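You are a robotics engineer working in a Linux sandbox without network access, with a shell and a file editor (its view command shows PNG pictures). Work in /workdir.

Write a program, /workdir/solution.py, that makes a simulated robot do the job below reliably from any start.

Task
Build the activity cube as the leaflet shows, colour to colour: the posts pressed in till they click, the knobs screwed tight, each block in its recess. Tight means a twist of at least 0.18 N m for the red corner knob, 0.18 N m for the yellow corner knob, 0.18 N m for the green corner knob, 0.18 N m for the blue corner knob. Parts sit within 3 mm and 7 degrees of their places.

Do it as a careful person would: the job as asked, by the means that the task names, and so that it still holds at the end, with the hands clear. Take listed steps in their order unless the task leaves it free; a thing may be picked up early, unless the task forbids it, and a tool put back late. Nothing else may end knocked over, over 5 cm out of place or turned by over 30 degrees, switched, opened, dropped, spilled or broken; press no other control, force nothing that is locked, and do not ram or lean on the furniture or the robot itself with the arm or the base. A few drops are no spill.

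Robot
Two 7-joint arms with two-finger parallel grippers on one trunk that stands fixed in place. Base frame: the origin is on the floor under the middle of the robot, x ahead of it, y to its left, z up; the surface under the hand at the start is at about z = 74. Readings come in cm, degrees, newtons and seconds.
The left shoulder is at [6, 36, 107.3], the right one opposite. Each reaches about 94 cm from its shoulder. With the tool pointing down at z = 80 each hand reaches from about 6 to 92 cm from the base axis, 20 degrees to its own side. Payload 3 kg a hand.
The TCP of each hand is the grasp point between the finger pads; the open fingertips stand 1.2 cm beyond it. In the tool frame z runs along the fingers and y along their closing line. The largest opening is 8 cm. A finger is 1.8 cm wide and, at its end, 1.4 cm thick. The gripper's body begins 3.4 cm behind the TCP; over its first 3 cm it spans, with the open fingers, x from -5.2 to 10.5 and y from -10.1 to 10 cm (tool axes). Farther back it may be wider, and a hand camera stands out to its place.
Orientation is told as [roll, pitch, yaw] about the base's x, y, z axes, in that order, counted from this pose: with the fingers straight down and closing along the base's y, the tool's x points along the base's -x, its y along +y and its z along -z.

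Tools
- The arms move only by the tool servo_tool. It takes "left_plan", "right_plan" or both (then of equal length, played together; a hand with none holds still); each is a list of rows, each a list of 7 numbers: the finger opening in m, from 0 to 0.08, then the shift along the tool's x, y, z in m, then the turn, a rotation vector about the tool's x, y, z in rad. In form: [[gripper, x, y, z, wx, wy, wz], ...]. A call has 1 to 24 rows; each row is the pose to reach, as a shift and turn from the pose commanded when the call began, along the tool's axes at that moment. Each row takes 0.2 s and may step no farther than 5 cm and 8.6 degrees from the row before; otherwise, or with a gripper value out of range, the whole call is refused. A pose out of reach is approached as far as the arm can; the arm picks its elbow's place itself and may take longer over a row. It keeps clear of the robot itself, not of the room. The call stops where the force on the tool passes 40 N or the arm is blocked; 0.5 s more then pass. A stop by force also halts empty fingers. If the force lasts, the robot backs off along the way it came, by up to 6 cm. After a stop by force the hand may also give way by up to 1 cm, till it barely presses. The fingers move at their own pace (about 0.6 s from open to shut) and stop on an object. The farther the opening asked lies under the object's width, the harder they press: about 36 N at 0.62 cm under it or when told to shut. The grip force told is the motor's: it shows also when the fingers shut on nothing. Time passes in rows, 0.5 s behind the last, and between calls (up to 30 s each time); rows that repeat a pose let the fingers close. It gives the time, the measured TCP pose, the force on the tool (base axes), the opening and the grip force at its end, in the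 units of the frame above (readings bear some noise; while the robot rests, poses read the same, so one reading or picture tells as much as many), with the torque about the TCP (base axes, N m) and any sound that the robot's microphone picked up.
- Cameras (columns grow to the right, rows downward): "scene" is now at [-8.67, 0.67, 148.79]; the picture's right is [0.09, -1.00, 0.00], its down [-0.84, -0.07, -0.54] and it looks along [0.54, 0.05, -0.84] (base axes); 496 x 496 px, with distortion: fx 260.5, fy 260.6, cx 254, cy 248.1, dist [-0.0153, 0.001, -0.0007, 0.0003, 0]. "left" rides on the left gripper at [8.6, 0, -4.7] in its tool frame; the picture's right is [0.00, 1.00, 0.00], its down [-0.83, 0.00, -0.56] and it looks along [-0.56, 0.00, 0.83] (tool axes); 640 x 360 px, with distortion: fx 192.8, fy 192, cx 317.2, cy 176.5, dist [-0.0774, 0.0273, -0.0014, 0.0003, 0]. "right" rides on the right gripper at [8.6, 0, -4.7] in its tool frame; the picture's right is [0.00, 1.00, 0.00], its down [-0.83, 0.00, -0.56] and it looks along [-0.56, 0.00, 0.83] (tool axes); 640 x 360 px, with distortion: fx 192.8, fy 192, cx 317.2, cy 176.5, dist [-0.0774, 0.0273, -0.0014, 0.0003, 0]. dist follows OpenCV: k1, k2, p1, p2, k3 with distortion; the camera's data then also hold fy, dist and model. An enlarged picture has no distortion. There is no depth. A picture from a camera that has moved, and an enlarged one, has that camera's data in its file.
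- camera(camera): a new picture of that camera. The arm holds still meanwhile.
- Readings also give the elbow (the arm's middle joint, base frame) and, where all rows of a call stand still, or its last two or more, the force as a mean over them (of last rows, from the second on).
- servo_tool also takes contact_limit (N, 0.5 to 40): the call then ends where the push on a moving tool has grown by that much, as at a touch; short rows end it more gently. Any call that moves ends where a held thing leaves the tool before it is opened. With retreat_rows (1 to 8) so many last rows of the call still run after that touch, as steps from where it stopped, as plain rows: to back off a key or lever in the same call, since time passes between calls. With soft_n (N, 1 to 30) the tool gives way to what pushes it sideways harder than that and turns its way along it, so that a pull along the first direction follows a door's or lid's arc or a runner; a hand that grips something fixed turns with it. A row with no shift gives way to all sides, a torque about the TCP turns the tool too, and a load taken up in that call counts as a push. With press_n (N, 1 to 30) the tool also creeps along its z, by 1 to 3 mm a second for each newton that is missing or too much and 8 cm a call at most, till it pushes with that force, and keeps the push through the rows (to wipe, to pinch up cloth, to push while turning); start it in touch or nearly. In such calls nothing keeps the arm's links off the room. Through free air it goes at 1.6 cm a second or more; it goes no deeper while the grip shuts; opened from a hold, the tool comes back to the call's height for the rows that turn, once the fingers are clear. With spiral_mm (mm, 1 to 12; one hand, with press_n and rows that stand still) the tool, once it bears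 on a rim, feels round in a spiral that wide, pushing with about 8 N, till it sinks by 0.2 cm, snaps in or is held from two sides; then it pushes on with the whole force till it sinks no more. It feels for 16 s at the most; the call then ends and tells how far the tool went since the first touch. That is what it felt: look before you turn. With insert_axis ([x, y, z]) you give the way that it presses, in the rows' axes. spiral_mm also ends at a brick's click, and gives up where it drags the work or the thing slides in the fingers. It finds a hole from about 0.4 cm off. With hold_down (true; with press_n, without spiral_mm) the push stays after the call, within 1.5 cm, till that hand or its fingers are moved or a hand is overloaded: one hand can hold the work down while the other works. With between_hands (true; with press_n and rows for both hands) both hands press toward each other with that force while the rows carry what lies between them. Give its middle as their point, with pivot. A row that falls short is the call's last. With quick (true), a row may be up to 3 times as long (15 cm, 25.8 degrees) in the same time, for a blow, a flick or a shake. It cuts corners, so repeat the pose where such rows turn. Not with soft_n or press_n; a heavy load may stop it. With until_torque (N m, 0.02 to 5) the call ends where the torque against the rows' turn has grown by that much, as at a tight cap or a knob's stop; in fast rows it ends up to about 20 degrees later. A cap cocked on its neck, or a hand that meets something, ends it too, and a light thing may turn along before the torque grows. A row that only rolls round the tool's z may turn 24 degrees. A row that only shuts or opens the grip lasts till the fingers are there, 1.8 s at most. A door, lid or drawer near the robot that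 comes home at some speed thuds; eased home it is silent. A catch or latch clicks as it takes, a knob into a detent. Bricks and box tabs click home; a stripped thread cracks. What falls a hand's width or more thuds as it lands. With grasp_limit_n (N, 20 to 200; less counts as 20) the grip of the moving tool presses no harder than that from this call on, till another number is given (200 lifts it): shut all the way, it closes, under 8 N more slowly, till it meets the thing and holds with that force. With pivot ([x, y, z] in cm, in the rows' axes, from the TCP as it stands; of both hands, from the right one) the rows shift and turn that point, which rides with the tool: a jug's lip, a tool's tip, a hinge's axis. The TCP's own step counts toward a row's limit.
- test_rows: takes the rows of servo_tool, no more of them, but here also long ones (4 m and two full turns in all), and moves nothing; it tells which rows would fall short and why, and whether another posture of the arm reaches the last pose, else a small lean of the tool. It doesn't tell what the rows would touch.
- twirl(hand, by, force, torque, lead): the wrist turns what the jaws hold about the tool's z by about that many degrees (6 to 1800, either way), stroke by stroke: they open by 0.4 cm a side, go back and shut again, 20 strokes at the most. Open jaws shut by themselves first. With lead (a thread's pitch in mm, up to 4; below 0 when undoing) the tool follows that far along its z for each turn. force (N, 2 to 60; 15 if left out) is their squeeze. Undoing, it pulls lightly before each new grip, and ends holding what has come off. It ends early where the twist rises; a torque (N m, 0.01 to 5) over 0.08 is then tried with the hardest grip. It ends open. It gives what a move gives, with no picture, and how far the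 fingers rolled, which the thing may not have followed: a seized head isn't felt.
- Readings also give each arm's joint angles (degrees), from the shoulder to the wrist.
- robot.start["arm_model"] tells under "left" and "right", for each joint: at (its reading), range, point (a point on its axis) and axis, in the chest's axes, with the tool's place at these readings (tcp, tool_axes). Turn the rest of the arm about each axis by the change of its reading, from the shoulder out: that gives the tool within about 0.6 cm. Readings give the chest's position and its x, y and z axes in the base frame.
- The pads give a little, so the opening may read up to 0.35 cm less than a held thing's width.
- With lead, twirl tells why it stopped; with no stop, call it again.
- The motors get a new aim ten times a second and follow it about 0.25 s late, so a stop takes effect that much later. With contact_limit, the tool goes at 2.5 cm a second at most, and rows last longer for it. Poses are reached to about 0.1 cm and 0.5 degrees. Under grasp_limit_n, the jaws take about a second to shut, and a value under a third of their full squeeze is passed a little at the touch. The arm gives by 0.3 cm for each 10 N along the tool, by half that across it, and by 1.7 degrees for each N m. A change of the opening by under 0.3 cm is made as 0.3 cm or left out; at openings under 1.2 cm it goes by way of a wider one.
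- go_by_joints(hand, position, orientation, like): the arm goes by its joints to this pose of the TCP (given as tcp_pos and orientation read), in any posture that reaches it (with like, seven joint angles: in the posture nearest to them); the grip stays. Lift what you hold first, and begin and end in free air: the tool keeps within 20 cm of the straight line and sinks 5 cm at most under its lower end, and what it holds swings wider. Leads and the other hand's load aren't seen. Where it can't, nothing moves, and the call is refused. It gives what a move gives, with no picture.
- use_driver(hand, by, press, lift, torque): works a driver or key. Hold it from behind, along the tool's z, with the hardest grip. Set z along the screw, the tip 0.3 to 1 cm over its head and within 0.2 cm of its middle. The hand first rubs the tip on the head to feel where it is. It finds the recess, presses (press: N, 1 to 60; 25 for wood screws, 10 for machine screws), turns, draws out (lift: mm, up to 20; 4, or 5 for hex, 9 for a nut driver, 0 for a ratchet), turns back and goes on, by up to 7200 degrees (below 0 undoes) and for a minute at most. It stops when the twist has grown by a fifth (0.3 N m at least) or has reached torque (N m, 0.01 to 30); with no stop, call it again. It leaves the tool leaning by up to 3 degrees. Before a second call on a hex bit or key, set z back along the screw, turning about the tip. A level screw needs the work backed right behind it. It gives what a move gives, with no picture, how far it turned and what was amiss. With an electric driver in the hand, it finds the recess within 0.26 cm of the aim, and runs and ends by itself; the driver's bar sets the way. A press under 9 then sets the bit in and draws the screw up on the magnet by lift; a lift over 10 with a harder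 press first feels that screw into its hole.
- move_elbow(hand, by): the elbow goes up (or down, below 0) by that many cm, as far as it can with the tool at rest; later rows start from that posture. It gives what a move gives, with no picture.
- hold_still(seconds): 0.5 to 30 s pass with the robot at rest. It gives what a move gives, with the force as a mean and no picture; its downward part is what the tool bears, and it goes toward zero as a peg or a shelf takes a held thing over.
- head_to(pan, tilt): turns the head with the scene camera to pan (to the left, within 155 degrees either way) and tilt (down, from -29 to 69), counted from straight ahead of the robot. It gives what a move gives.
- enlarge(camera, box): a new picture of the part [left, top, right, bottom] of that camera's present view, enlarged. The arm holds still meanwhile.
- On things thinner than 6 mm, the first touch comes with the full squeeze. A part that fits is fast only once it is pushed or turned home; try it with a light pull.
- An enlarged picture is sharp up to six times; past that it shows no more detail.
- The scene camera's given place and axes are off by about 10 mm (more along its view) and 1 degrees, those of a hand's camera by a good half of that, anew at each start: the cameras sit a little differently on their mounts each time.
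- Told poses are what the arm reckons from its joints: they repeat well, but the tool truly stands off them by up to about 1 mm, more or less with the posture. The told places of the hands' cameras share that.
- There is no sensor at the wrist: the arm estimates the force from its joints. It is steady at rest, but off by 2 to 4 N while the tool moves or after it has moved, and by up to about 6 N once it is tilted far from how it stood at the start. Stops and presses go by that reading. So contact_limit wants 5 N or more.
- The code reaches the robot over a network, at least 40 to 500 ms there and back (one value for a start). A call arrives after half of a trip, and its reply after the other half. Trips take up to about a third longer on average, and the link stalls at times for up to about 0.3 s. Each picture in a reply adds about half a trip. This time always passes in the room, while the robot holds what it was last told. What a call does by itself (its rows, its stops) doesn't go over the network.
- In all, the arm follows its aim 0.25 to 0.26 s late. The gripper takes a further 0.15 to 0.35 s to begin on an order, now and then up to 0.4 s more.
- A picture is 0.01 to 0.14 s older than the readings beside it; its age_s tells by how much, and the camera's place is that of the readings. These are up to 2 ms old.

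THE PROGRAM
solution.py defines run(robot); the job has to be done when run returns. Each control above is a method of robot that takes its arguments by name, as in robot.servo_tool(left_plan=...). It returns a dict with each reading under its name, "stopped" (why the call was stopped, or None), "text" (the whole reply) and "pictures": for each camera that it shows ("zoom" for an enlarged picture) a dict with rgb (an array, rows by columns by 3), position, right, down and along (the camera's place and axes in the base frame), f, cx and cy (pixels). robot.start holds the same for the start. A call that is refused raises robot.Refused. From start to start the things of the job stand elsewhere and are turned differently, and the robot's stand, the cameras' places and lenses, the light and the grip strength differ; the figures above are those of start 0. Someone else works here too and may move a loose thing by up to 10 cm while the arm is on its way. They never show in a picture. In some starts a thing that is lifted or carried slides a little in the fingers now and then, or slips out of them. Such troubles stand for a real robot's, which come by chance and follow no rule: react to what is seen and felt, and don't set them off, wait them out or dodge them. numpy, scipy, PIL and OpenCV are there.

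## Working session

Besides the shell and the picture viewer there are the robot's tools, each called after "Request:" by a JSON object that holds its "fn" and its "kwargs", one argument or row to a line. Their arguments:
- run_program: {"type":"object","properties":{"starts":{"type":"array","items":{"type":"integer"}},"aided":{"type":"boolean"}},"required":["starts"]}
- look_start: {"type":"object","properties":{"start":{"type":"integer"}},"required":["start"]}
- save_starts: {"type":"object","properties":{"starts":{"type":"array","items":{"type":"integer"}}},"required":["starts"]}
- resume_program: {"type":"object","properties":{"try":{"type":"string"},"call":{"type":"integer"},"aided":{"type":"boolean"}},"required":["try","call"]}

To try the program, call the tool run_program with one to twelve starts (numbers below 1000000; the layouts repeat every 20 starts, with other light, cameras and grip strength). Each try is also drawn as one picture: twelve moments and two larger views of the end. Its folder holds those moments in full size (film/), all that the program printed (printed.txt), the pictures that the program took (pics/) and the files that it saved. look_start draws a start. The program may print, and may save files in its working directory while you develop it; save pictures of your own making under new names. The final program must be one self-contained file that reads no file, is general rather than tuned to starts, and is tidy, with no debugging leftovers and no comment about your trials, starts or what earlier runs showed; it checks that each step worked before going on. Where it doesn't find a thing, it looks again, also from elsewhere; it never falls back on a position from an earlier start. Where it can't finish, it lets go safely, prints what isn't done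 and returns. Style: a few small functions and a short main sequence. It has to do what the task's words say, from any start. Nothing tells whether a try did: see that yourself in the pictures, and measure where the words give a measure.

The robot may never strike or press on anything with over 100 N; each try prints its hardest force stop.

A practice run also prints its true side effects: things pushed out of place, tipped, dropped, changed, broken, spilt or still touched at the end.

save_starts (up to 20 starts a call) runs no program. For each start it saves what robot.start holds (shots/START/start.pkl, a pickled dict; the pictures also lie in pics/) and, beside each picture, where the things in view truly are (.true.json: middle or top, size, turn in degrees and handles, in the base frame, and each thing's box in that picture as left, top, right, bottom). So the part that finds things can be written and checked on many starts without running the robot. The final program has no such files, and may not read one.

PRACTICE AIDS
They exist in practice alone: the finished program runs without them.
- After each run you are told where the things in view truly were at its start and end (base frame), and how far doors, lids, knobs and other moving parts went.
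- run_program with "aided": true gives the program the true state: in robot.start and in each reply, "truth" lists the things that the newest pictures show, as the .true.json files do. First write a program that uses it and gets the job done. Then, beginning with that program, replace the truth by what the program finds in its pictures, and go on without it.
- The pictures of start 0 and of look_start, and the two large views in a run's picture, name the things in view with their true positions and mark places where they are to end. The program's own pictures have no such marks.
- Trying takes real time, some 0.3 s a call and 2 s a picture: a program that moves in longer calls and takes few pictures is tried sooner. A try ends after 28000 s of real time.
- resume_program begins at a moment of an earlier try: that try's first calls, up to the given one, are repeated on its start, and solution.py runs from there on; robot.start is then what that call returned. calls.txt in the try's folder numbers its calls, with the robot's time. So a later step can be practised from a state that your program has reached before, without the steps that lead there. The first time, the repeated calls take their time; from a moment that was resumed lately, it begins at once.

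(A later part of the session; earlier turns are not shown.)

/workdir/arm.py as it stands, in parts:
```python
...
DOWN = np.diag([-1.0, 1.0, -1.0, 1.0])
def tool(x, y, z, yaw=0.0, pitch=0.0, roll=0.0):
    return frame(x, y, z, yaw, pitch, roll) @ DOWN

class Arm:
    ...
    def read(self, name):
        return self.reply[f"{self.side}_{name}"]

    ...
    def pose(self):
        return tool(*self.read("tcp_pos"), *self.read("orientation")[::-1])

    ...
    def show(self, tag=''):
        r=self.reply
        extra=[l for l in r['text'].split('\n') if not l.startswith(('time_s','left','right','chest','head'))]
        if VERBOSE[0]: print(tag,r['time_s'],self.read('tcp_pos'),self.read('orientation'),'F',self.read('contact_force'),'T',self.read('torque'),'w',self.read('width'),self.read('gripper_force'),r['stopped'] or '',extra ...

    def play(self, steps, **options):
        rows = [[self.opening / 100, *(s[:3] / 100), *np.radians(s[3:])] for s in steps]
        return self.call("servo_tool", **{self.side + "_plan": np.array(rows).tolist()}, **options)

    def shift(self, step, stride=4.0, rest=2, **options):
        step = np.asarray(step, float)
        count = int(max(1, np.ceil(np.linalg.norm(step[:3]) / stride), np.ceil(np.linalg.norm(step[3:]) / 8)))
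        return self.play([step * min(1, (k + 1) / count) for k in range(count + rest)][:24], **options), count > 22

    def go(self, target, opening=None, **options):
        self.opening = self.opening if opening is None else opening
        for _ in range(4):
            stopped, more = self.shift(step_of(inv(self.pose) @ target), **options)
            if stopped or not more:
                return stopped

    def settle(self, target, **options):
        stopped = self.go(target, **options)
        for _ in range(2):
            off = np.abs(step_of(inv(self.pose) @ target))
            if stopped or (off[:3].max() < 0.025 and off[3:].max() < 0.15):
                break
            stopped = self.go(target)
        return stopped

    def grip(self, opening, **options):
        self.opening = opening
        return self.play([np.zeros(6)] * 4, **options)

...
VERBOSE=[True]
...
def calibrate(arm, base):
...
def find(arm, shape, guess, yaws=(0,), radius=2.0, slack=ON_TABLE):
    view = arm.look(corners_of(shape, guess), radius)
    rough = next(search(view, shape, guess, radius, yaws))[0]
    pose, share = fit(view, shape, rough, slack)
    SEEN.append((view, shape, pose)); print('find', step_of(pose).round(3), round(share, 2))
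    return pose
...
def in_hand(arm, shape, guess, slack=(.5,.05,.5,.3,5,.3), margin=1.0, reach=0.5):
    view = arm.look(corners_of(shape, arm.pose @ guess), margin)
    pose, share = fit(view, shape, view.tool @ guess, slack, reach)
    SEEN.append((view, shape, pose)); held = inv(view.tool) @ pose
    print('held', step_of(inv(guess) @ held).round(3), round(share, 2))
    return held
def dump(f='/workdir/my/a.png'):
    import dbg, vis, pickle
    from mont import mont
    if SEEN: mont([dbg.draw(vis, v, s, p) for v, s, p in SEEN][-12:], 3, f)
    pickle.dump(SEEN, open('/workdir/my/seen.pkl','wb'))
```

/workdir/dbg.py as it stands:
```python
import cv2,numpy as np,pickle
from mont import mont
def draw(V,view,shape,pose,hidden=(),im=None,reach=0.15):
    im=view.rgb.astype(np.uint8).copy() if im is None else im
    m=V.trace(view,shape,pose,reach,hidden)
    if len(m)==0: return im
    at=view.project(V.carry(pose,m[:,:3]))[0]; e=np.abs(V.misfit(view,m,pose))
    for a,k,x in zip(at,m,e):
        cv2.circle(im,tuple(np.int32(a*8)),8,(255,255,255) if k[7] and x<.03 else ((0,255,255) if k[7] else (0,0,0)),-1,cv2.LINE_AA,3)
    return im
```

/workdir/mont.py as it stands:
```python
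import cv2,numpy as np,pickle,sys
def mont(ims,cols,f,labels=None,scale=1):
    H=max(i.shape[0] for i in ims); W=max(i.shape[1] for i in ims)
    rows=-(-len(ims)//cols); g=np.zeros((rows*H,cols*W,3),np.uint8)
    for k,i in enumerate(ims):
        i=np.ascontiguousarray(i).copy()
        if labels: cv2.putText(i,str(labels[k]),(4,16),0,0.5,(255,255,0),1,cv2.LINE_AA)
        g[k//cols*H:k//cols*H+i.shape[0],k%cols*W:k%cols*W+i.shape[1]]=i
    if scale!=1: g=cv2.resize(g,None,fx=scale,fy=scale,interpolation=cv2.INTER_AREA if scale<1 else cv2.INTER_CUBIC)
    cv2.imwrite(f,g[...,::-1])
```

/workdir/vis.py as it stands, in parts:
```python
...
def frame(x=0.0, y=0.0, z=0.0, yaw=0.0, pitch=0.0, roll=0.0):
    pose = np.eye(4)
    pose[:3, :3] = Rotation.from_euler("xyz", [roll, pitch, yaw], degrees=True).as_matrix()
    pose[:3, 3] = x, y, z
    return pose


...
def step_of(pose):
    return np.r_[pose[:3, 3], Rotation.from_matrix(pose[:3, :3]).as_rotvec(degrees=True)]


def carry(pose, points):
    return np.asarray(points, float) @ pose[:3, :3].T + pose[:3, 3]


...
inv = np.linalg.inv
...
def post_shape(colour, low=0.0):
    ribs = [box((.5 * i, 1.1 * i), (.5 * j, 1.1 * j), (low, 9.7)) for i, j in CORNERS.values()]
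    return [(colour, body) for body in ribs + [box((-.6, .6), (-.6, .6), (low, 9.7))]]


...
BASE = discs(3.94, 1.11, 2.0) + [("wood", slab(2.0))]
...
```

Request:
{"fn": "run_program", "kwargs": {
  "starts": [9],
  "aided": true
}}

```text
start 9: the program ran to its end; ended at 82 s after 56 calls; force stops 1, the hardest at 40 N; side effects: none; picture: runs/007_start9/film.png
truly, at the start (base frame, cm): cube base middle [65.7, 5.2, 75.0], turned -90.0 degrees; orange sun panel middle [68.1, -17.8, 78.6], turned -90.0 degrees; purple star panel middle [55.7, -17.8, 78.6], turned -90.0 degrees; teal raindrop panel middle [74.3, -17.8, 78.6], turned -90.0 degrees; pink heart panel middle [61.9, -17.8, 78.6], turned -90.0 degrees; cube lid middle [68.3, 31.1, 76.4], turned -89.0 degrees; red round block middle [54.4, 28.1, 75.9], turned -89.0 degrees; blue square block middle [54.3, 39.7, 75.9], turned -89.0 degrees; green triangle block middle [54.1, 34.3, 75.9], turned -59.0 degrees; yellow hexagon block middle [54.5, 22.3, 75.9], turned -89.0 degrees; red corner post middle [61.9, -28.3, 80.4], turned -90.0 degrees; red corner knob middle [68.1, -34.1, 75.4], turned -135.0 degrees; yellow corner post middle [74.3, -28.3, 80.4], turned -90.0 degrees; yellow corner knob middle [55.7, -34.1, 75.4], turned -135.0 degrees; green corner post middle [55.7, -28.3, 80.4], turned -90.0 degrees; green corner knob middle [74.3, -34.1, 75.4], turned -135.0 degrees
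truly, at the end (base frame, cm): cube base middle [65.1, 5.0, 75.0], turned -90.0 degrees; orange sun panel middle [68.1, -17.8, 78.6], turned -90.0 degrees; purple star panel middle [55.7, -17.8, 78.6], turned -90.0 degrees; teal raindrop panel middle [74.3, -17.8, 78.6], turned -90.0 degrees; pink heart panel middle [61.9, -17.8, 78.6], turned -90.0 degrees; cube lid middle [68.3, 31.2, 76.4], turned -89.0 degrees; red round block middle [54.4, 28.1, 75.9], turned -89.0 degrees; blue square block middle [54.3, 39.7, 75.9], turned -89.0 degrees; green triangle block middle [54.1, 34.4, 75.9], turned -59.0 degrees; yellow hexagon block middle [54.5, 22.3, 75.9], turned -89.0 degrees; red corner post middle [61.9, -28.3, 80.4], turned -90.0 degrees; red corner knob middle [68.1, -34.1, 75.4], turned -135.0 degrees; yellow corner post middle [74.3, -28.3, 80.4], turned -90.0 degrees; yellow corner knob middle [55.7, -34.1, 75.4], turned -135.0 degrees; green corner post middle [55.7, -28.3, 80.4], turned -90.0 degrees; green corner knob middle [74.3, -34.1, 75.4], turned -135.0 degrees
1.0
servo_tool 62.5 [71.48, 10.88, 90.41] [0.1, 0.4, 0.1] F [1.0, 0.5, 0.7] T [-0.09, 0.17, -0.08] w 2.16 33.1  ['stops so far: 1, the hardest at 40 N']
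servo_tool 63.3 [71.48, 11.04, 89.41] [0.2, 0.3, 0.1] F [0.4, 1.4, 1.8] T [-0.24, 0.05, -0.08] w 2.16 32.7  ['stops so far: 1, the hardest at 40 N']
servo_tool 64.2 [71.39, 11.14, 88.34] [0.1, 0.4, 0.1] F [0.5, 2.4, 0.7] T [-0.17, 0.02, -0.08] w 2.16 32.6  ['stops so far: 1, the hardest at 40 N']
find [64.957  4.941 74.     0.     0.    -0.071] 0.78
held [-0.018  0.007 -0.004 -0.005  0.193  0.173] 0.89
servo_tool 65.6 [71.35, 11.26, 87.48] [0.1, 0.4, 0.1] F [-0.3, 1.1, 1.2] T [-0.18, 0.04, -0.08] w 2.16 32.7  ['stops so far: 1, the hardest at 40 N']
servo_tool 66.4 [71.36, 11.25, 87.18] [0.1, 0.4, 0.1] F [0.5, 1.4, 2.3] T [-0.19, 0.09, -0.07] w 2.16 32.7  ['stops so far: 1, the hardest at 40 N']
servo_tool 67.2 [71.35, 11.26, 86.9] [0.1, 0.4, 0.1] F [1.4, 1.2, 1.1] T [-0.22, 0.15, -0.04] w 2.16 33.3  ['stops so far: 1, the hardest at 40 N']
held [-0.004  0.     0.001  0.01   0.005  0.057] 0.89
servo_tool 71.1 [71.29, 11.31, 85.51] [0.1, 0.4, 0.1] F [0.0, 2.3, -0.1] T [-0.24, 0.15, -0.07] w 2.16 33.1 stopped in row 15 (right hand): the force on the tool changed by as much as was asked; the commanded pose now lies on the row's line, as far along as the tool got ['stops so far: 1, the hardest at 40 N', "stopped in row 15 (right hand): the force on the tool changed by as much as was asked; the commanded pose now lies on the row's line, as far along as the tool got"]
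held [ 0.01  -0.002  0.    -0.007 -0.153  0.091] 0.89
servo_tool 73.2 [71.27, 11.34, 85.5] [0.0, 0.2, 0.0] F [-2.1, 1.5, 9.9] T [-0.49, 0.2, -0.08] w 2.16 32.7  ['stops so far: 1, the hardest at 40 N']
servo_tool 75.0 [71.4, 11.42, 85.46] [0.2, -0.2, 0.1] F [-1.6, 1.4, 19.2] T [-0.46, 0.2, -0.13] w 2.16 32.9  ['stops so far: 1, the hardest at 40 N']
servo_tool 76.8 [71.41, 11.48, 85.11] [0.2, -0.5, 0.0] F [-6.1, 1.0, 30.3] T [-0.46, -0.15, -0.07] w 2.16 33.0  ['stops so far: 1, the hardest at 40 N']
held [-0.266 -0.193  0.216 -1.168  1.161  0.096] 0.82
servo_tool 79.9 [71.51, 11.5, 85.11] [0.2, -0.5, 0.0] F [0.8, 3.7, 1.0] T [-0.37, 0.12, -0.07] w 3.97 0.2  ['stops so far: 1, the hardest at 40 N']
servo_tool 81.3 [71.35, 11.25, 89.05] [0.0, 0.2, 0.1] F [-1.0, 1.9, 1.7] T [-0.2, -0.07, 0.03] w 3.97 0.0  ['stops so far: 1, the hardest at 40 N']
find [69.923  9.733 74.782  0.114  0.094  0.736] 0.07
find [65.071  4.986 74.     0.     0.     0.165] 1.0
```

```bash
cd /workdir; cut -c1-260 runs/007_start9/printed.txt | head -45
```

```text
cal 1.0
cal 1.0
cal 1.0
cal 1.0
cal 1.0
cal 1.0
cal 1.0
fix [-0.477 -0.778  1.216 -0.079  0.358 -0.043 -0.544 -0.39   0.     0.     0.    -0.068] 0.0155 0.0104
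servo_tool 29.4 [65.56, 5.2, 78.14] [-0.3, -0.3, -0.2] F [-2.4, 1.0, 0.4] T [-0.15, -0.09, 0.05] w 7.99 0.0  
servo_tool 31.1 [65.6, 5.24, 77.2] [-0.2, -0.3, -0.2] F [0.2, 1.2, 0.8] T [-0.11, 0.08, 0.0] w 7.99 0.1 stopped in row 6 (right hand): the force on the tool changed by as much as was asked; the commanded pose now lies on the row's line, as far along as the too
servo_tool 33.3 [62.64, 3.55, 77.19] [-0.2, -0.6, -0.3] F [-0.9, 1.8, 1.6] T [-0.19, 0.04, -0.04] w 7.99 0.1 stopped in row 8 (right hand): the force on the tool passed its limit at 40 N (the readings are from after the stop); the commanded pose is now the mea
servo_tool 34.6 [62.55, 3.65, 80.2] [-0.2, -0.7, -0.3] F [0.3, 2.5, 0.7] T [-0.36, 0.12, -0.09] w 7.99 0.0  ['stops so far: 1, the hardest at 40 N']
servo_tool 36.4 [59.58, 2.16, 91.97] [-0.1, 0.0, 0.0] F [-0.7, 1.2, 0.0] T [-0.14, 0.02, -0.12] w 7.99 0.1  ['stops so far: 1, the hardest at 40 N']
find [65.038  5.036 74.     0.     0.     0.11 ] 1.0
servo_tool 38.2 [59.55, 2.19, 99.04] [-0.1, 0.0, 0.0] F [0.7, 2.3, 1.0] T [-0.23, 0.0, 0.02] w 7.99 0.1  ['stops so far: 1, the hardest at 40 N']
servo_tool 40.8 [68.12, -28.31, 98.81] [0.2, 0.1, 0.0] F [-0.6, 2.5, 0.0] T [-0.35, -0.09, -0.14] w 4.0 0.0  ['stops so far: 1, the hardest at 40 N']
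servo_tool 42.4 [68.08, -28.27, 88.99] [0.2, 0.1, 0.0] F [-1.1, 0.9, 0.6] T [0.07, -0.14, 0.05] w 4.0 0.1  ['stops so far: 1, the hardest at 40 N']
find [ 67.956 -28.27   74.4     0.      0.      0.377] 0.8
servo_tool 43.9 [68.02, -28.27, 88.51] [-0.3, 0.0, 0.5] F [0.3, 2.3, 1.7] T [-0.06, -0.03, 0.06] w 4.0 0.0  ['stops so far: 1, the hardest at 40 N']
servo_tool 45.1 [67.94, -28.26, 88.53] [0.2, 0.0, 0.0] F [-0.6, 0.0, 1.3] T [0.12, -0.09, 0.03] w 4.0 0.1  ['stops so far: 1, the hardest at 40 N']
servo_tool 46.4 [67.94, -28.26, 88.52] [0.2, 0.0, 0.5] F [-0.8, -0.1, 0.7] T [0.18, -0.06, 0.01] w 4.0 0.0  ['stops so far: 1, the hardest at 40 N']
servo_tool 49.4 [67.97, -28.32, 83.44] [-0.3, 0.0, 0.5] F [0.3, 1.5, 1.4] T [-0.17, 0.1, 0.04] w 4.0 0.1  ['stops so far: 1, the hardest at 40 N']
servo_tool 50.6 [67.96, -28.31, 83.47] [0.0, -0.2, 0.6] F [-0.4, 2.4, 0.7] T [-0.31, -0.01, 0.1] w 4.0 0.1  ['stops so far: 1, the hardest at 40 N']
servo_tool 51.9 [67.94, -28.17, 83.6] [0.0, -0.2, 0.1] F [0.4, 1.3, -1.1] T [-0.2, 0.01, 0.06] w 4.0 0.1  ['stops so far: 1, the hardest at 40 N']
servo_tool 53.7 [67.94, -28.18, 83.59] [0.1, -0.2, 0.1] F [0.3, 1.6, -1.1] T [-0.26, 0.01, 0.08] w 2.16 32.4  ['stops so far: 1, the hardest at 40 N']
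servo_tool 55.9 [67.92, -28.2, 86.57] [0.0, -0.2, 0.1] F [-0.8, 0.2, -2.1] T [-0.11, -0.03, -0.05] w 2.16 33.0  ['stops so far: 1, the hardest at 40 N']
servo_tool 57.6 [68.0, -28.23, 98.57] [0.0, 0.0, 0.1] F [-0.9, 2.3, -0.1] T [-0.22, 0.0, 0.1] w 2.16 32.9  ['stops so far: 1, the hardest at 40 N']
held [ 0.076 -0.027 -0.392 -0.081 -0.477  0.009] 0.87
servo_tool 61.0 [71.45, 9.5, 98.74] [0.1, -0.1, 0.1] F [-1.2, 1.2, 1.5] T [-0.1, -0.03, -0.04] w 2.16 33.4  ['stops so far: 1, the hardest at 40 N']
find [65.033  4.966 74.     0.     0.     0.141] 1.0
servo_tool 62.5 [71.48, 10.88, 90.41] [0.1, 0.4, 0.1] F [1.0, 0.5, 0.7] T [-0.09, 0.17, -0.08] w 2.16 33.1  ['stops so far: 1, the hardest at 40 N']
servo_tool 63.3 [71.48, 11.04, 89.41] [0.2, 0.3, 0.1] F [0.4, 1.4, 1.8] T [-0.24, 0.05, -0.08] w 2.16 32.7  ['stops so far: 1, the hardest at 40 N']
servo_tool 64.2 [71.39, 11.14, 88.34] [0.1, 0.4, 0.1] F [0.5, 2.4, 0.7] T [-0.17, 0.02, -0.08] w 2.16 32.6  ['stops so far: 1, the hardest at 40 N']
find [64.957  4.941 74.     0.     0.    -0.071] 0.78
held [-0.018  0.007 -0.004 -0.005  0.193  0.173] 0.89
servo_tool 65.6 [71.35, 11.26, 87.48] [0.1, 0.4, 0.1] F [-0.3, 1.1, 1.2] T [-0.18, 0.04, -0.08] w 2.16 32.7  ['stops so far: 1, the hardest at 40 N']
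servo_tool 66.4 [71.36, 11.25, 87.18] [0.1, 0.4, 0.1] F [0.5, 1.4, 2.3] T [-0.19, 0.09, -0.07] w 2.16 32.7  ['stops so far: 1, the hardest at 40 N']
servo_tool 67.2 [71.35, 11.26, 86.9] [0.1, 0.4, 0.1] F [1.4, 1.2, 1.1] T [-0.22, 0.15, -0.04] w 2.16 33.3  ['stops so far: 1, the hardest at 40 N']
held [-0.004  0.     0.001  0.01   0.005  0.057] 0.89
servo_tool 71.1 [71.29, 11.31, 85.51] [0.1, 0.4, 0.1] F [0.0, 2.3, -0.1] T [-0.24, 0.15, -0.07] w 2.16 33.1 stopped in row 15 (right hand): the force on the tool changed by as much as was asked; the commanded pose now lies on the row's line, as far along as th
held [ 0.01  -0.002  0.    -0.007 -0.153  0.091] 0.89
servo_tool 73.2 [71.27, 11.34, 85.5] [0.0, 0.2, 0.0] F [-2.1, 1.5, 9.9] T [-0.49, 0.2, -0.08] w 2.16 32.7  ['stops so far: 1, the hardest at 40 N']
servo_tool 75.0 [71.4, 11.42, 85.46] [0.2, -0.2, 0.1] F [-1.6, 1.4, 19.2] T [-0.46, 0.2, -0.13] w 2.16 32.9  ['stops so far: 1, the hardest at 40 N']
servo_tool 76.8 [71.41, 11.48, 85.11] [0.2, -0.5, 0.0] F [-6.1, 1.0, 30.3] T [-0.46, -0.15, -0.07] w 2.16 33.0  ['stops so far: 1, the hardest at 40 N']
held [-0.266 -0.193  0.216 -1.168  1.161  0.096] 0.82
```

View /workdir/my/a.png

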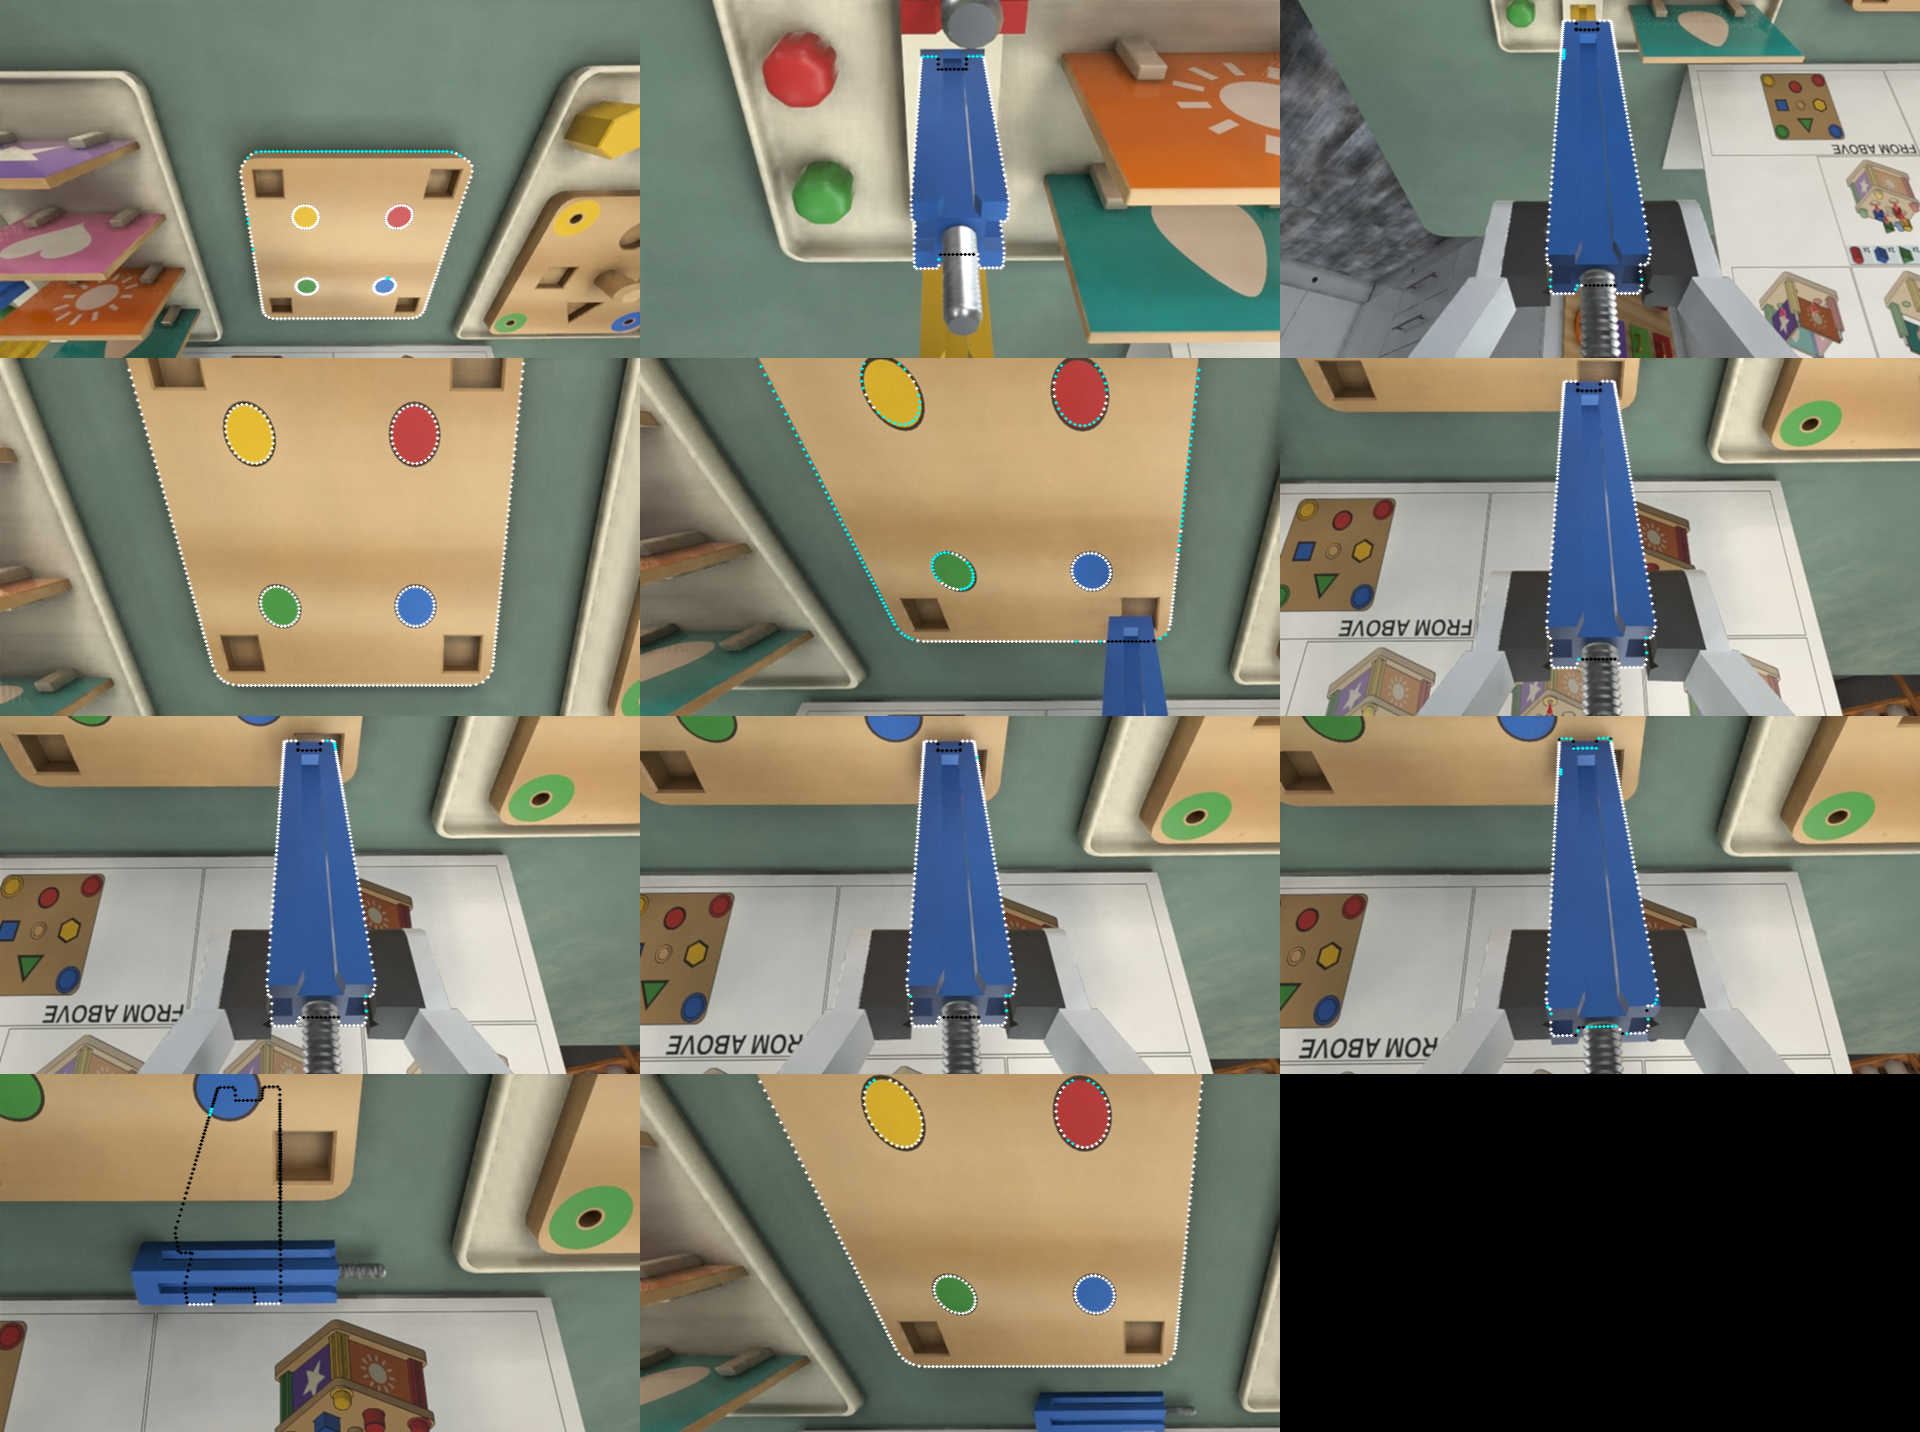

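```bash
cd /workdir
python3 - <<'E'
s=open('arm.py').read()
s=s.replace("if not l.startswith(('time_s','left','right','chest','head'))]","if not l.startswith(('time_s','left','right','chest','head','stop'))]")
s=s.replace("r['stopped'] or '',extra or '')","(r['stopped'] or '')[:110],extra or '')")
old=s[s.index("    def settle("):s.index("    def grip(")]
new='''    def settle(self, target, tip=(0, 0, 0), **options):
        stopped = self.go(target, **options)
        for _ in range(3):
            off = carry(target, tip) - carry(self.pose, tip)
            if VERBOSE[0]: print('   off',off.round(3))
            if stopped or np.abs(off).max() < 0.035:
                break
            stopped = self.go(frame(*0.8 * off) @ self.pose)
        return stopped

'''
s=s.replace(old,new)
open('arm.py','w').write(s)
E
cat > solution.py <<'E'
import sys; sys.path.insert(0,'/workdir')
from arm import *
import pickle
np.set_printoptions(suppress=True,linewidth=200)
def run(robot):
    T={t['name']:t for t in robot.start['truth']}
    L,R=Arm(robot,'left'),Arm(robot,'right')
    VERBOSE[0]=False
    R.go(tool(42,-45,105))
    c=T['cube base']; base=frame(*c['centre'][:2],74,c['yaw']+90)
    base=calibrate(L,base)
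    VERBOSE[0]=True
    P=base@frame(10.5,1.5,1.8)@DOWN
    L.go(frame(z=6)@P); L.go(P,contact_limit=8)
    for k in range(3):
        L.shift([2.4,-.8,0,0,0,0],stride=.4,contact_limit=20,rest=0)
    L.shift([-.5,0,-6,0,0,0])
    VERBOSE[0]=False
    L.go(tool(42,45,105))
    base=calibrate(R,frame(-6.5,-2.2)@base)
    VERBOSE[0]=True
    g=T['red corner post']['centre']; p=frame(g[0]+6.2,g[1],74.4)
    R.go(tool(p[0,3],p[1,3],99),4.0); R.go(tool(p[0,3],p[1,3],89))
    p=find(R,post_shape('blue',2.1),p,range(-10,11,5))
    G=frame(z=9.1)@DOWN
    R.settle(p@frame(z=3)@G); R.go(p@G,contact_limit=10)
    shape=post_shape('blue')
    in_hand(R,post_shape('blue',2.1),inv(G))
    R.grip(0)
    in_hand(R,post_shape('blue',2.1),inv(G))
    R.shift([0,0,-3,0,0,0],stride=.5)
    in_hand(R,shape,inv(G))
    R.shift([0,0,-12,0,0,0])
    held=in_hand(R,shape,inv(G))
    seat=base@frame(6.8,6.8,0.6)
    R.go(seat@frame(z=15)@G)
    base=find(R,BASE,base); seat=base@frame(6.8,6.8,0.6)
    R.go(seat@frame(z=2.2)@inv(held))
    base=find(R,BASE,base); seat=base@frame(6.8,6.8,0.6)
    held=in_hand(R,shape,held)
    R.settle(seat@frame(z=1.7)@inv(held),held[:3,3])
    R.shift([0,0,2.2,0,0,0],stride=.15,contact_limit=8)
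    print('foot',step_of(inv(seat)@R.pose@held))
    for n in (10,15,20,25,30):
        R.play([np.zeros(6)]*6,press_n=n)
    in_hand(R,post_shape('blue',1.4),held)
    R.grip(4.0)
    R.shift([0,0,-6,0,0,0])
    print(step_of(inv(seat)@find(R,post_shape('blue',1.4),seat,slack=(1,1,1,3,3,5))))
    find(R,BASE,base)
    pickle.dump((R.fix,R.mount,R.lens,L.fix,L.mount,L.lens,base),open('/workdir/my/state.pkl','wb'))
    dump()
E
```

```text
(no output)
```

Request:
{"fn": "run_program", "kwargs": {
  "starts": [9],
  "aided": true
}}

```text
start 9: the program ran to its end; ended at 115 s after 71 calls; force stops 0; side effects: none; picture: runs/008_start9/film.png
truly, at the start (base frame, cm): cube base middle [65.7, 5.2, 75.0], turned -90.0 degrees; orange sun panel middle [68.1, -17.8, 78.6], turned -90.0 degrees; purple star panel middle [55.7, -17.8, 78.6], turned -90.0 degrees; teal raindrop panel middle [74.3, -17.8, 78.6], turned -90.0 degrees; pink heart panel middle [61.9, -17.8, 78.6], turned -90.0 degrees; cube lid middle [68.3, 31.1, 76.4], turned -89.0 degrees; red round block middle [54.4, 28.1, 75.9], turned -89.0 degrees; blue square block middle [54.3, 39.7, 75.9], turned -89.0 degrees; green triangle block middle [54.1, 34.3, 75.9], turned -59.0 degrees; yellow hexagon block middle [54.5, 22.3, 75.9], turned -89.0 degrees; red corner post middle [61.9, -28.3, 80.4], turned -90.0 degrees; red corner knob middle [68.1, -34.1, 75.4], turned -135.0 degrees; yellow corner post middle [74.3, -28.3, 80.4], turned -90.0 degrees; yellow corner knob middle [55.7, -34.1, 75.4], turned -135.0 degrees; green corner post middle [55.7, -28.3, 80.4], turned -90.0 degrees; green corner knob middle [74.3, -34.1, 75.4], turned -135.0 degrees
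truly, at the end (base frame, cm): cube base middle [59.4, 4.7, 75.0], turned -91.0 degrees; orange sun panel middle [68.1, -17.8, 78.6], turned -90.0 degrees; purple star panel middle [55.7, -17.8, 78.6], turned -90.0 degrees; teal raindrop panel middle [74.3, -17.8, 78.6], turned -90.0 degrees; pink heart panel middle [61.9, -17.8, 78.6], turned -90.0 degrees; cube lid middle [68.3, 31.1, 76.4], turned -89.0 degrees; red round block middle [54.4, 28.1, 75.9], turned -89.0 degrees; blue square block middle [54.3, 39.7, 75.9], turned -89.0 degrees; green triangle block middle [54.1, 34.3, 75.9], turned -59.0 degrees; yellow hexagon block middle [54.5, 22.3, 75.9], turned -89.0 degrees; red corner post middle [61.9, -28.3, 80.4], turned -90.0 degrees; red corner knob middle [68.1, -34.1, 75.4], turned -135.0 degrees; yellow corner post middle [74.3, -28.3, 80.4], turned -90.0 degrees; yellow corner knob middle [55.7, -34.1, 75.4], turned -135.0 degrees; green corner post middle [55.7, -28.3, 80.4], turned -90.0 degrees; green corner knob middle [74.3, -34.1, 75.4], turned -135.0 degrees
T [-0.25, 0.06, -0.14] w 2.16 33.3  
held [ 0.098 -0.028 -0.029 -0.472 -0.585 -0.061] 0.7
servo_tool 87.9 [67.97, -28.15, 98.52] [0.0, 0.0, 0.8] F [0.9, 2.9, 1.2] T [-0.39, 0.06, -0.07] w 2.16 33.2  
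held [ 0.099 -0.028 -0.026 -0.466 -0.806  0.002] 0.86
servo_tool 91.2 [66.04, 11.34, 98.52] [-0.1, 0.2, -0.1] F [-0.2, 2.3, -0.5] T [-0.29, -0.01, 0.02] w 2.16 33.3  
find [59.166  4.451 74.     0.     0.     0.045] 1.0
servo_tool 93.3 [66.08, 11.17, 85.9] [0.3, 0.5, -0.1] F [-0.2, 2.1, 0.7] T [-0.35, -0.11, -0.07] w 2.16 32.8  
find [59.145  4.525 74.     0.     0.     0.105] 0.96
held [-0.016 -0.007 -0.003 -0.053  0.114  0.012] 0.84
servo_tool 95.2 [65.94, 11.28, 85.45] [0.8, 1.0, 0.4] F [0.0, 1.9, 0.2] T [-0.19, -0.06, -0.1] w 2.16 33.5  
   off [ 0.07  -0.035 -0.021]
servo_tool 96.4 [66.04, 11.29, 85.43] [0.8, 1.0, 0.4] F [-1.4, 1.6, -0.2] T [-0.18, -0.16, -0.12] w 2.16 32.7  
   off [-0.03  -0.045 -0.001]
servo_tool 97.6 [66.04, 11.29, 85.44] [0.8, 1.0, 0.4] F [-1.1, 1.5, 0.1] T [-0.16, -0.11, -0.1] w 2.16 33.5  
   off [-0.03  -0.045 -0.011]
servo_tool 98.9 [65.93, 11.17, 85.44] [0.8, 1.0, 0.4] F [-2.2, 3.1, -1.0] T [-0.28, -0.23, -0.09] w 2.16 33.4  
servo_tool 100.9 [66.0, 11.2, 84.87] [0.8, 1.0, 0.4] F [0.2, 1.3, -0.5] T [-0.07, 0.07, -0.11] w 2.16 33.2 stopped in row 7 (right hand): the force on the tool changed by as much as was asked; the commanded pose now l 
foot [-0.00985531 -0.04525235  1.14148521  0.27986251  0.3087163   0.30063248]
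servo_tool 102.8 [65.94, 11.25, 83.93] [0.7, 0.9, 0.3] F [-0.3, -0.8, 9.8] T [-0.22, 0.17, -0.02] w 2.16 32.9  ['heard: snap']
servo_tool 104.7 [65.95, 11.25, 83.93] [0.7, 0.9, 0.3] F [-2.3, -0.8, 13.4] T [-0.23, 0.28, 0.02] w 2.16 33.0  
servo_tool 106.5 [65.95, 11.26, 83.93] [0.7, 0.8, 0.3] F [-5.0, -3.1, 20.1] T [-0.28, 0.29, 0.03] w 2.16 33.0  
servo_tool 108.3 [66.02, 11.29, 83.91] [0.8, 0.5, 0.2] F [-5.7, -3.5, 26.6] T [-0.43, 0.26, -0.04] w 2.16 32.3  
servo_tool 110.2 [66.1, 11.3, 83.92] [0.9, 0.2, 0.2] F [-7.3, -4.0, 30.3] T [-0.49, -0.01, 0.01] w 2.16 32.8  
held [-0.11  -0.113 -0.158 -0.636  0.541  0.032] 0.82
servo_tool 113.2 [66.16, 11.35, 83.9] [0.9, -0.1, -0.1] F [0.5, 2.9, 2.2] T [-0.36, 0.13, 0.03] w 3.97 0.0  
servo_tool 114.6 [66.01, 11.18, 88.02] [0.8, 0.9, -0.1] F [1.0, 0.4, -0.4] T [-0.13, 0.16, -0.13] w 3.97 0.0  
find [66.072 11.307 74.775 -0.167  0.541 -3.033] 0.8
[ 0.13938531 -0.03058172  0.17518123 -0.16640802  0.54151644 -3.13829096]
find [59.324  4.635 74.     0.     0.    -0.434] 0.96
```

```bash
cd /workdir; d=$(ls -d runs/* | tail -1); echo $d; grep -v '^cal' $d/printed.txt | cut -c1-250 | head -34
```

```text
runs/008_start9
fix [-0.299 -0.068  0.71   0.331  0.089 -0.299 -0.023 -0.224  0.     0.     0.     0.181] 0.0232 0.0129
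servo_tool 29.0 [76.16, 6.84, 81.83] [0.4, 0.0, 0.5] F [1.4, 0.4, 1.5] T [0.03, 0.14, 0.08] w 7.99 0.0  
servo_tool 32.5 [76.2, 6.68, 75.76] [-0.1, 0.0, 0.0] F [-2.0, 2.6, 0.8] T [-0.17, -0.13, 0.23] w 7.99 0.2  
servo_tool 34.5 [73.83, 5.84, 75.9] [-0.1, -0.1, 0.0] F [3.4, 0.9, 0.7] T [0.1, 0.25, 0.12] w 7.99 0.1  
servo_tool 36.6 [71.54, 5.08, 75.85] [-0.2, -0.1, 0.0] F [2.4, 1.9, 2.4] T [-0.01, 0.05, 0.05] w 7.99 0.1  
servo_tool 38.6 [69.04, 4.23, 75.82] [-0.2, 0.0, 0.0] F [2.5, 3.2, 0.9] T [-0.05, 0.06, 0.13] w 7.99 0.0  
servo_tool 40.0 [69.53, 4.3, 81.83] [-0.1, 0.0, 0.0] F [1.9, 2.1, -2.0] T [-0.09, 0.28, 0.14] w 7.99 0.1  
fix [-0.423 -0.743  1.229 -0.007  0.294 -0.136 -0.456 -0.44   0.     0.     0.    -0.123] 0.0155 0.0109
servo_tool 72.3 [68.06, -28.3, 99.06] [0.1, -0.2, -0.2] F [-0.1, 2.7, 1.5] T [-0.41, -0.07, -0.21] w 4.0 0.1  
servo_tool 73.9 [68.09, -28.28, 88.98] [0.0, 0.0, 0.4] F [-0.4, 2.9, 0.2] T [-0.4, 0.12, -0.1] w 4.0 0.0  
find [ 67.998 -28.24   74.4     0.      0.      0.573] 0.79
servo_tool 75.4 [67.99, -28.27, 86.54] [0.0, 0.0, 0.3] F [-0.9, 0.6, 1.2] T [-0.15, 0.0, -0.12] w 4.0 0.1  
   off [ 0.008  0.03  -0.04 ]
servo_tool 76.7 [67.99, -28.27, 86.54] [0.0, 0.0, 0.3] F [-0.9, 0.4, 1.2] T [-0.11, 0.04, -0.15] w 4.0 0.1  
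   off [ 0.008  0.03  -0.04 ]
servo_tool 77.9 [67.98, -28.28, 86.42] [0.0, 0.0, 0.3] F [0.2, 2.3, 1.8] T [-0.29, 0.14, -0.12] w 4.0 0.1  
   off [0.018 0.04  0.08 ]
servo_tool 79.1 [68.06, -28.23, 86.52] [0.0, 0.0, 0.3] F [-0.7, 2.1, 0.6] T [-0.29, 0.0, -0.11] w 4.0 0.1  
servo_tool 81.4 [67.98, -28.22, 83.5] [0.0, 0.0, 0.3] F [-0.2, 1.7, 0.5] T [-0.16, -0.06, 0.06] w 4.0 0.0  
held [-0.149 -0.004  0.025  0.021 -0.025 -0.017] 0.22
servo_tool 83.5 [67.98, -28.22, 83.52] [0.0, 0.0, 0.8] F [1.2, 2.2, -1.6] T [-0.16, 0.07, 0.02] w 2.16 32.8  
held [-0.152  0.032  0.02  -0.145  0.234  0.035] 0.22
servo_tool 86.0 [67.94, -28.19, 86.45] [0.0, 0.0, 0.8] F [-1.1, 0.9, 0.6] T [-0.25, 0.06, -0.14] w 2.16 33.3  
held [ 0.098 -0.028 -0.029 -0.472 -0.585 -0.061] 0.7
servo_tool 87.9 [67.97, -28.15, 98.52] [0.0, 0.0, 0.8] F [0.9, 2.9, 1.2] T [-0.39, 0.06, -0.07] w 2.16 33.2  
held [ 0.099 -0.028 -0.026 -0.466 -0.806  0.002] 0.86
servo_tool 91.2 [66.04, 11.34, 98.52] [-0.1, 0.2, -0.1] F [-0.2, 2.3, -0.5] T [-0.29, -0.01, 0.02] w 2.16 33.3  
find [59.166  4.451 74.     0.     0.     0.045] 1.0
servo_tool 93.3 [66.08, 11.17, 85.9] [0.3, 0.5, -0.1] F [-0.2, 2.1, 0.7] T [-0.35, -0.11, -0.07] w 2.16 32.8  
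find [59.145  4.525 74.     0.     0.     0.105] 0.96
held [-0.016 -0.007 -0.003 -0.053  0.114  0.012] 0.84
servo_tool 95.2 [65.94, 11.28, 85.45] [0.8, 1.0, 0.4] F [0.0, 1.9, 0.2] T [-0.19, -0.06, -0.1] w 2.16 33.5  
   off [ 0.07  -0.035 -0.021]
servo_tool 96.4 [66.04, 11.29, 85.43] [0.8, 1.0, 0.4] F [-1.4, 1.6, -0.2] T [-0.18, -0.16, -0.12] w 2.16 32.7  
```

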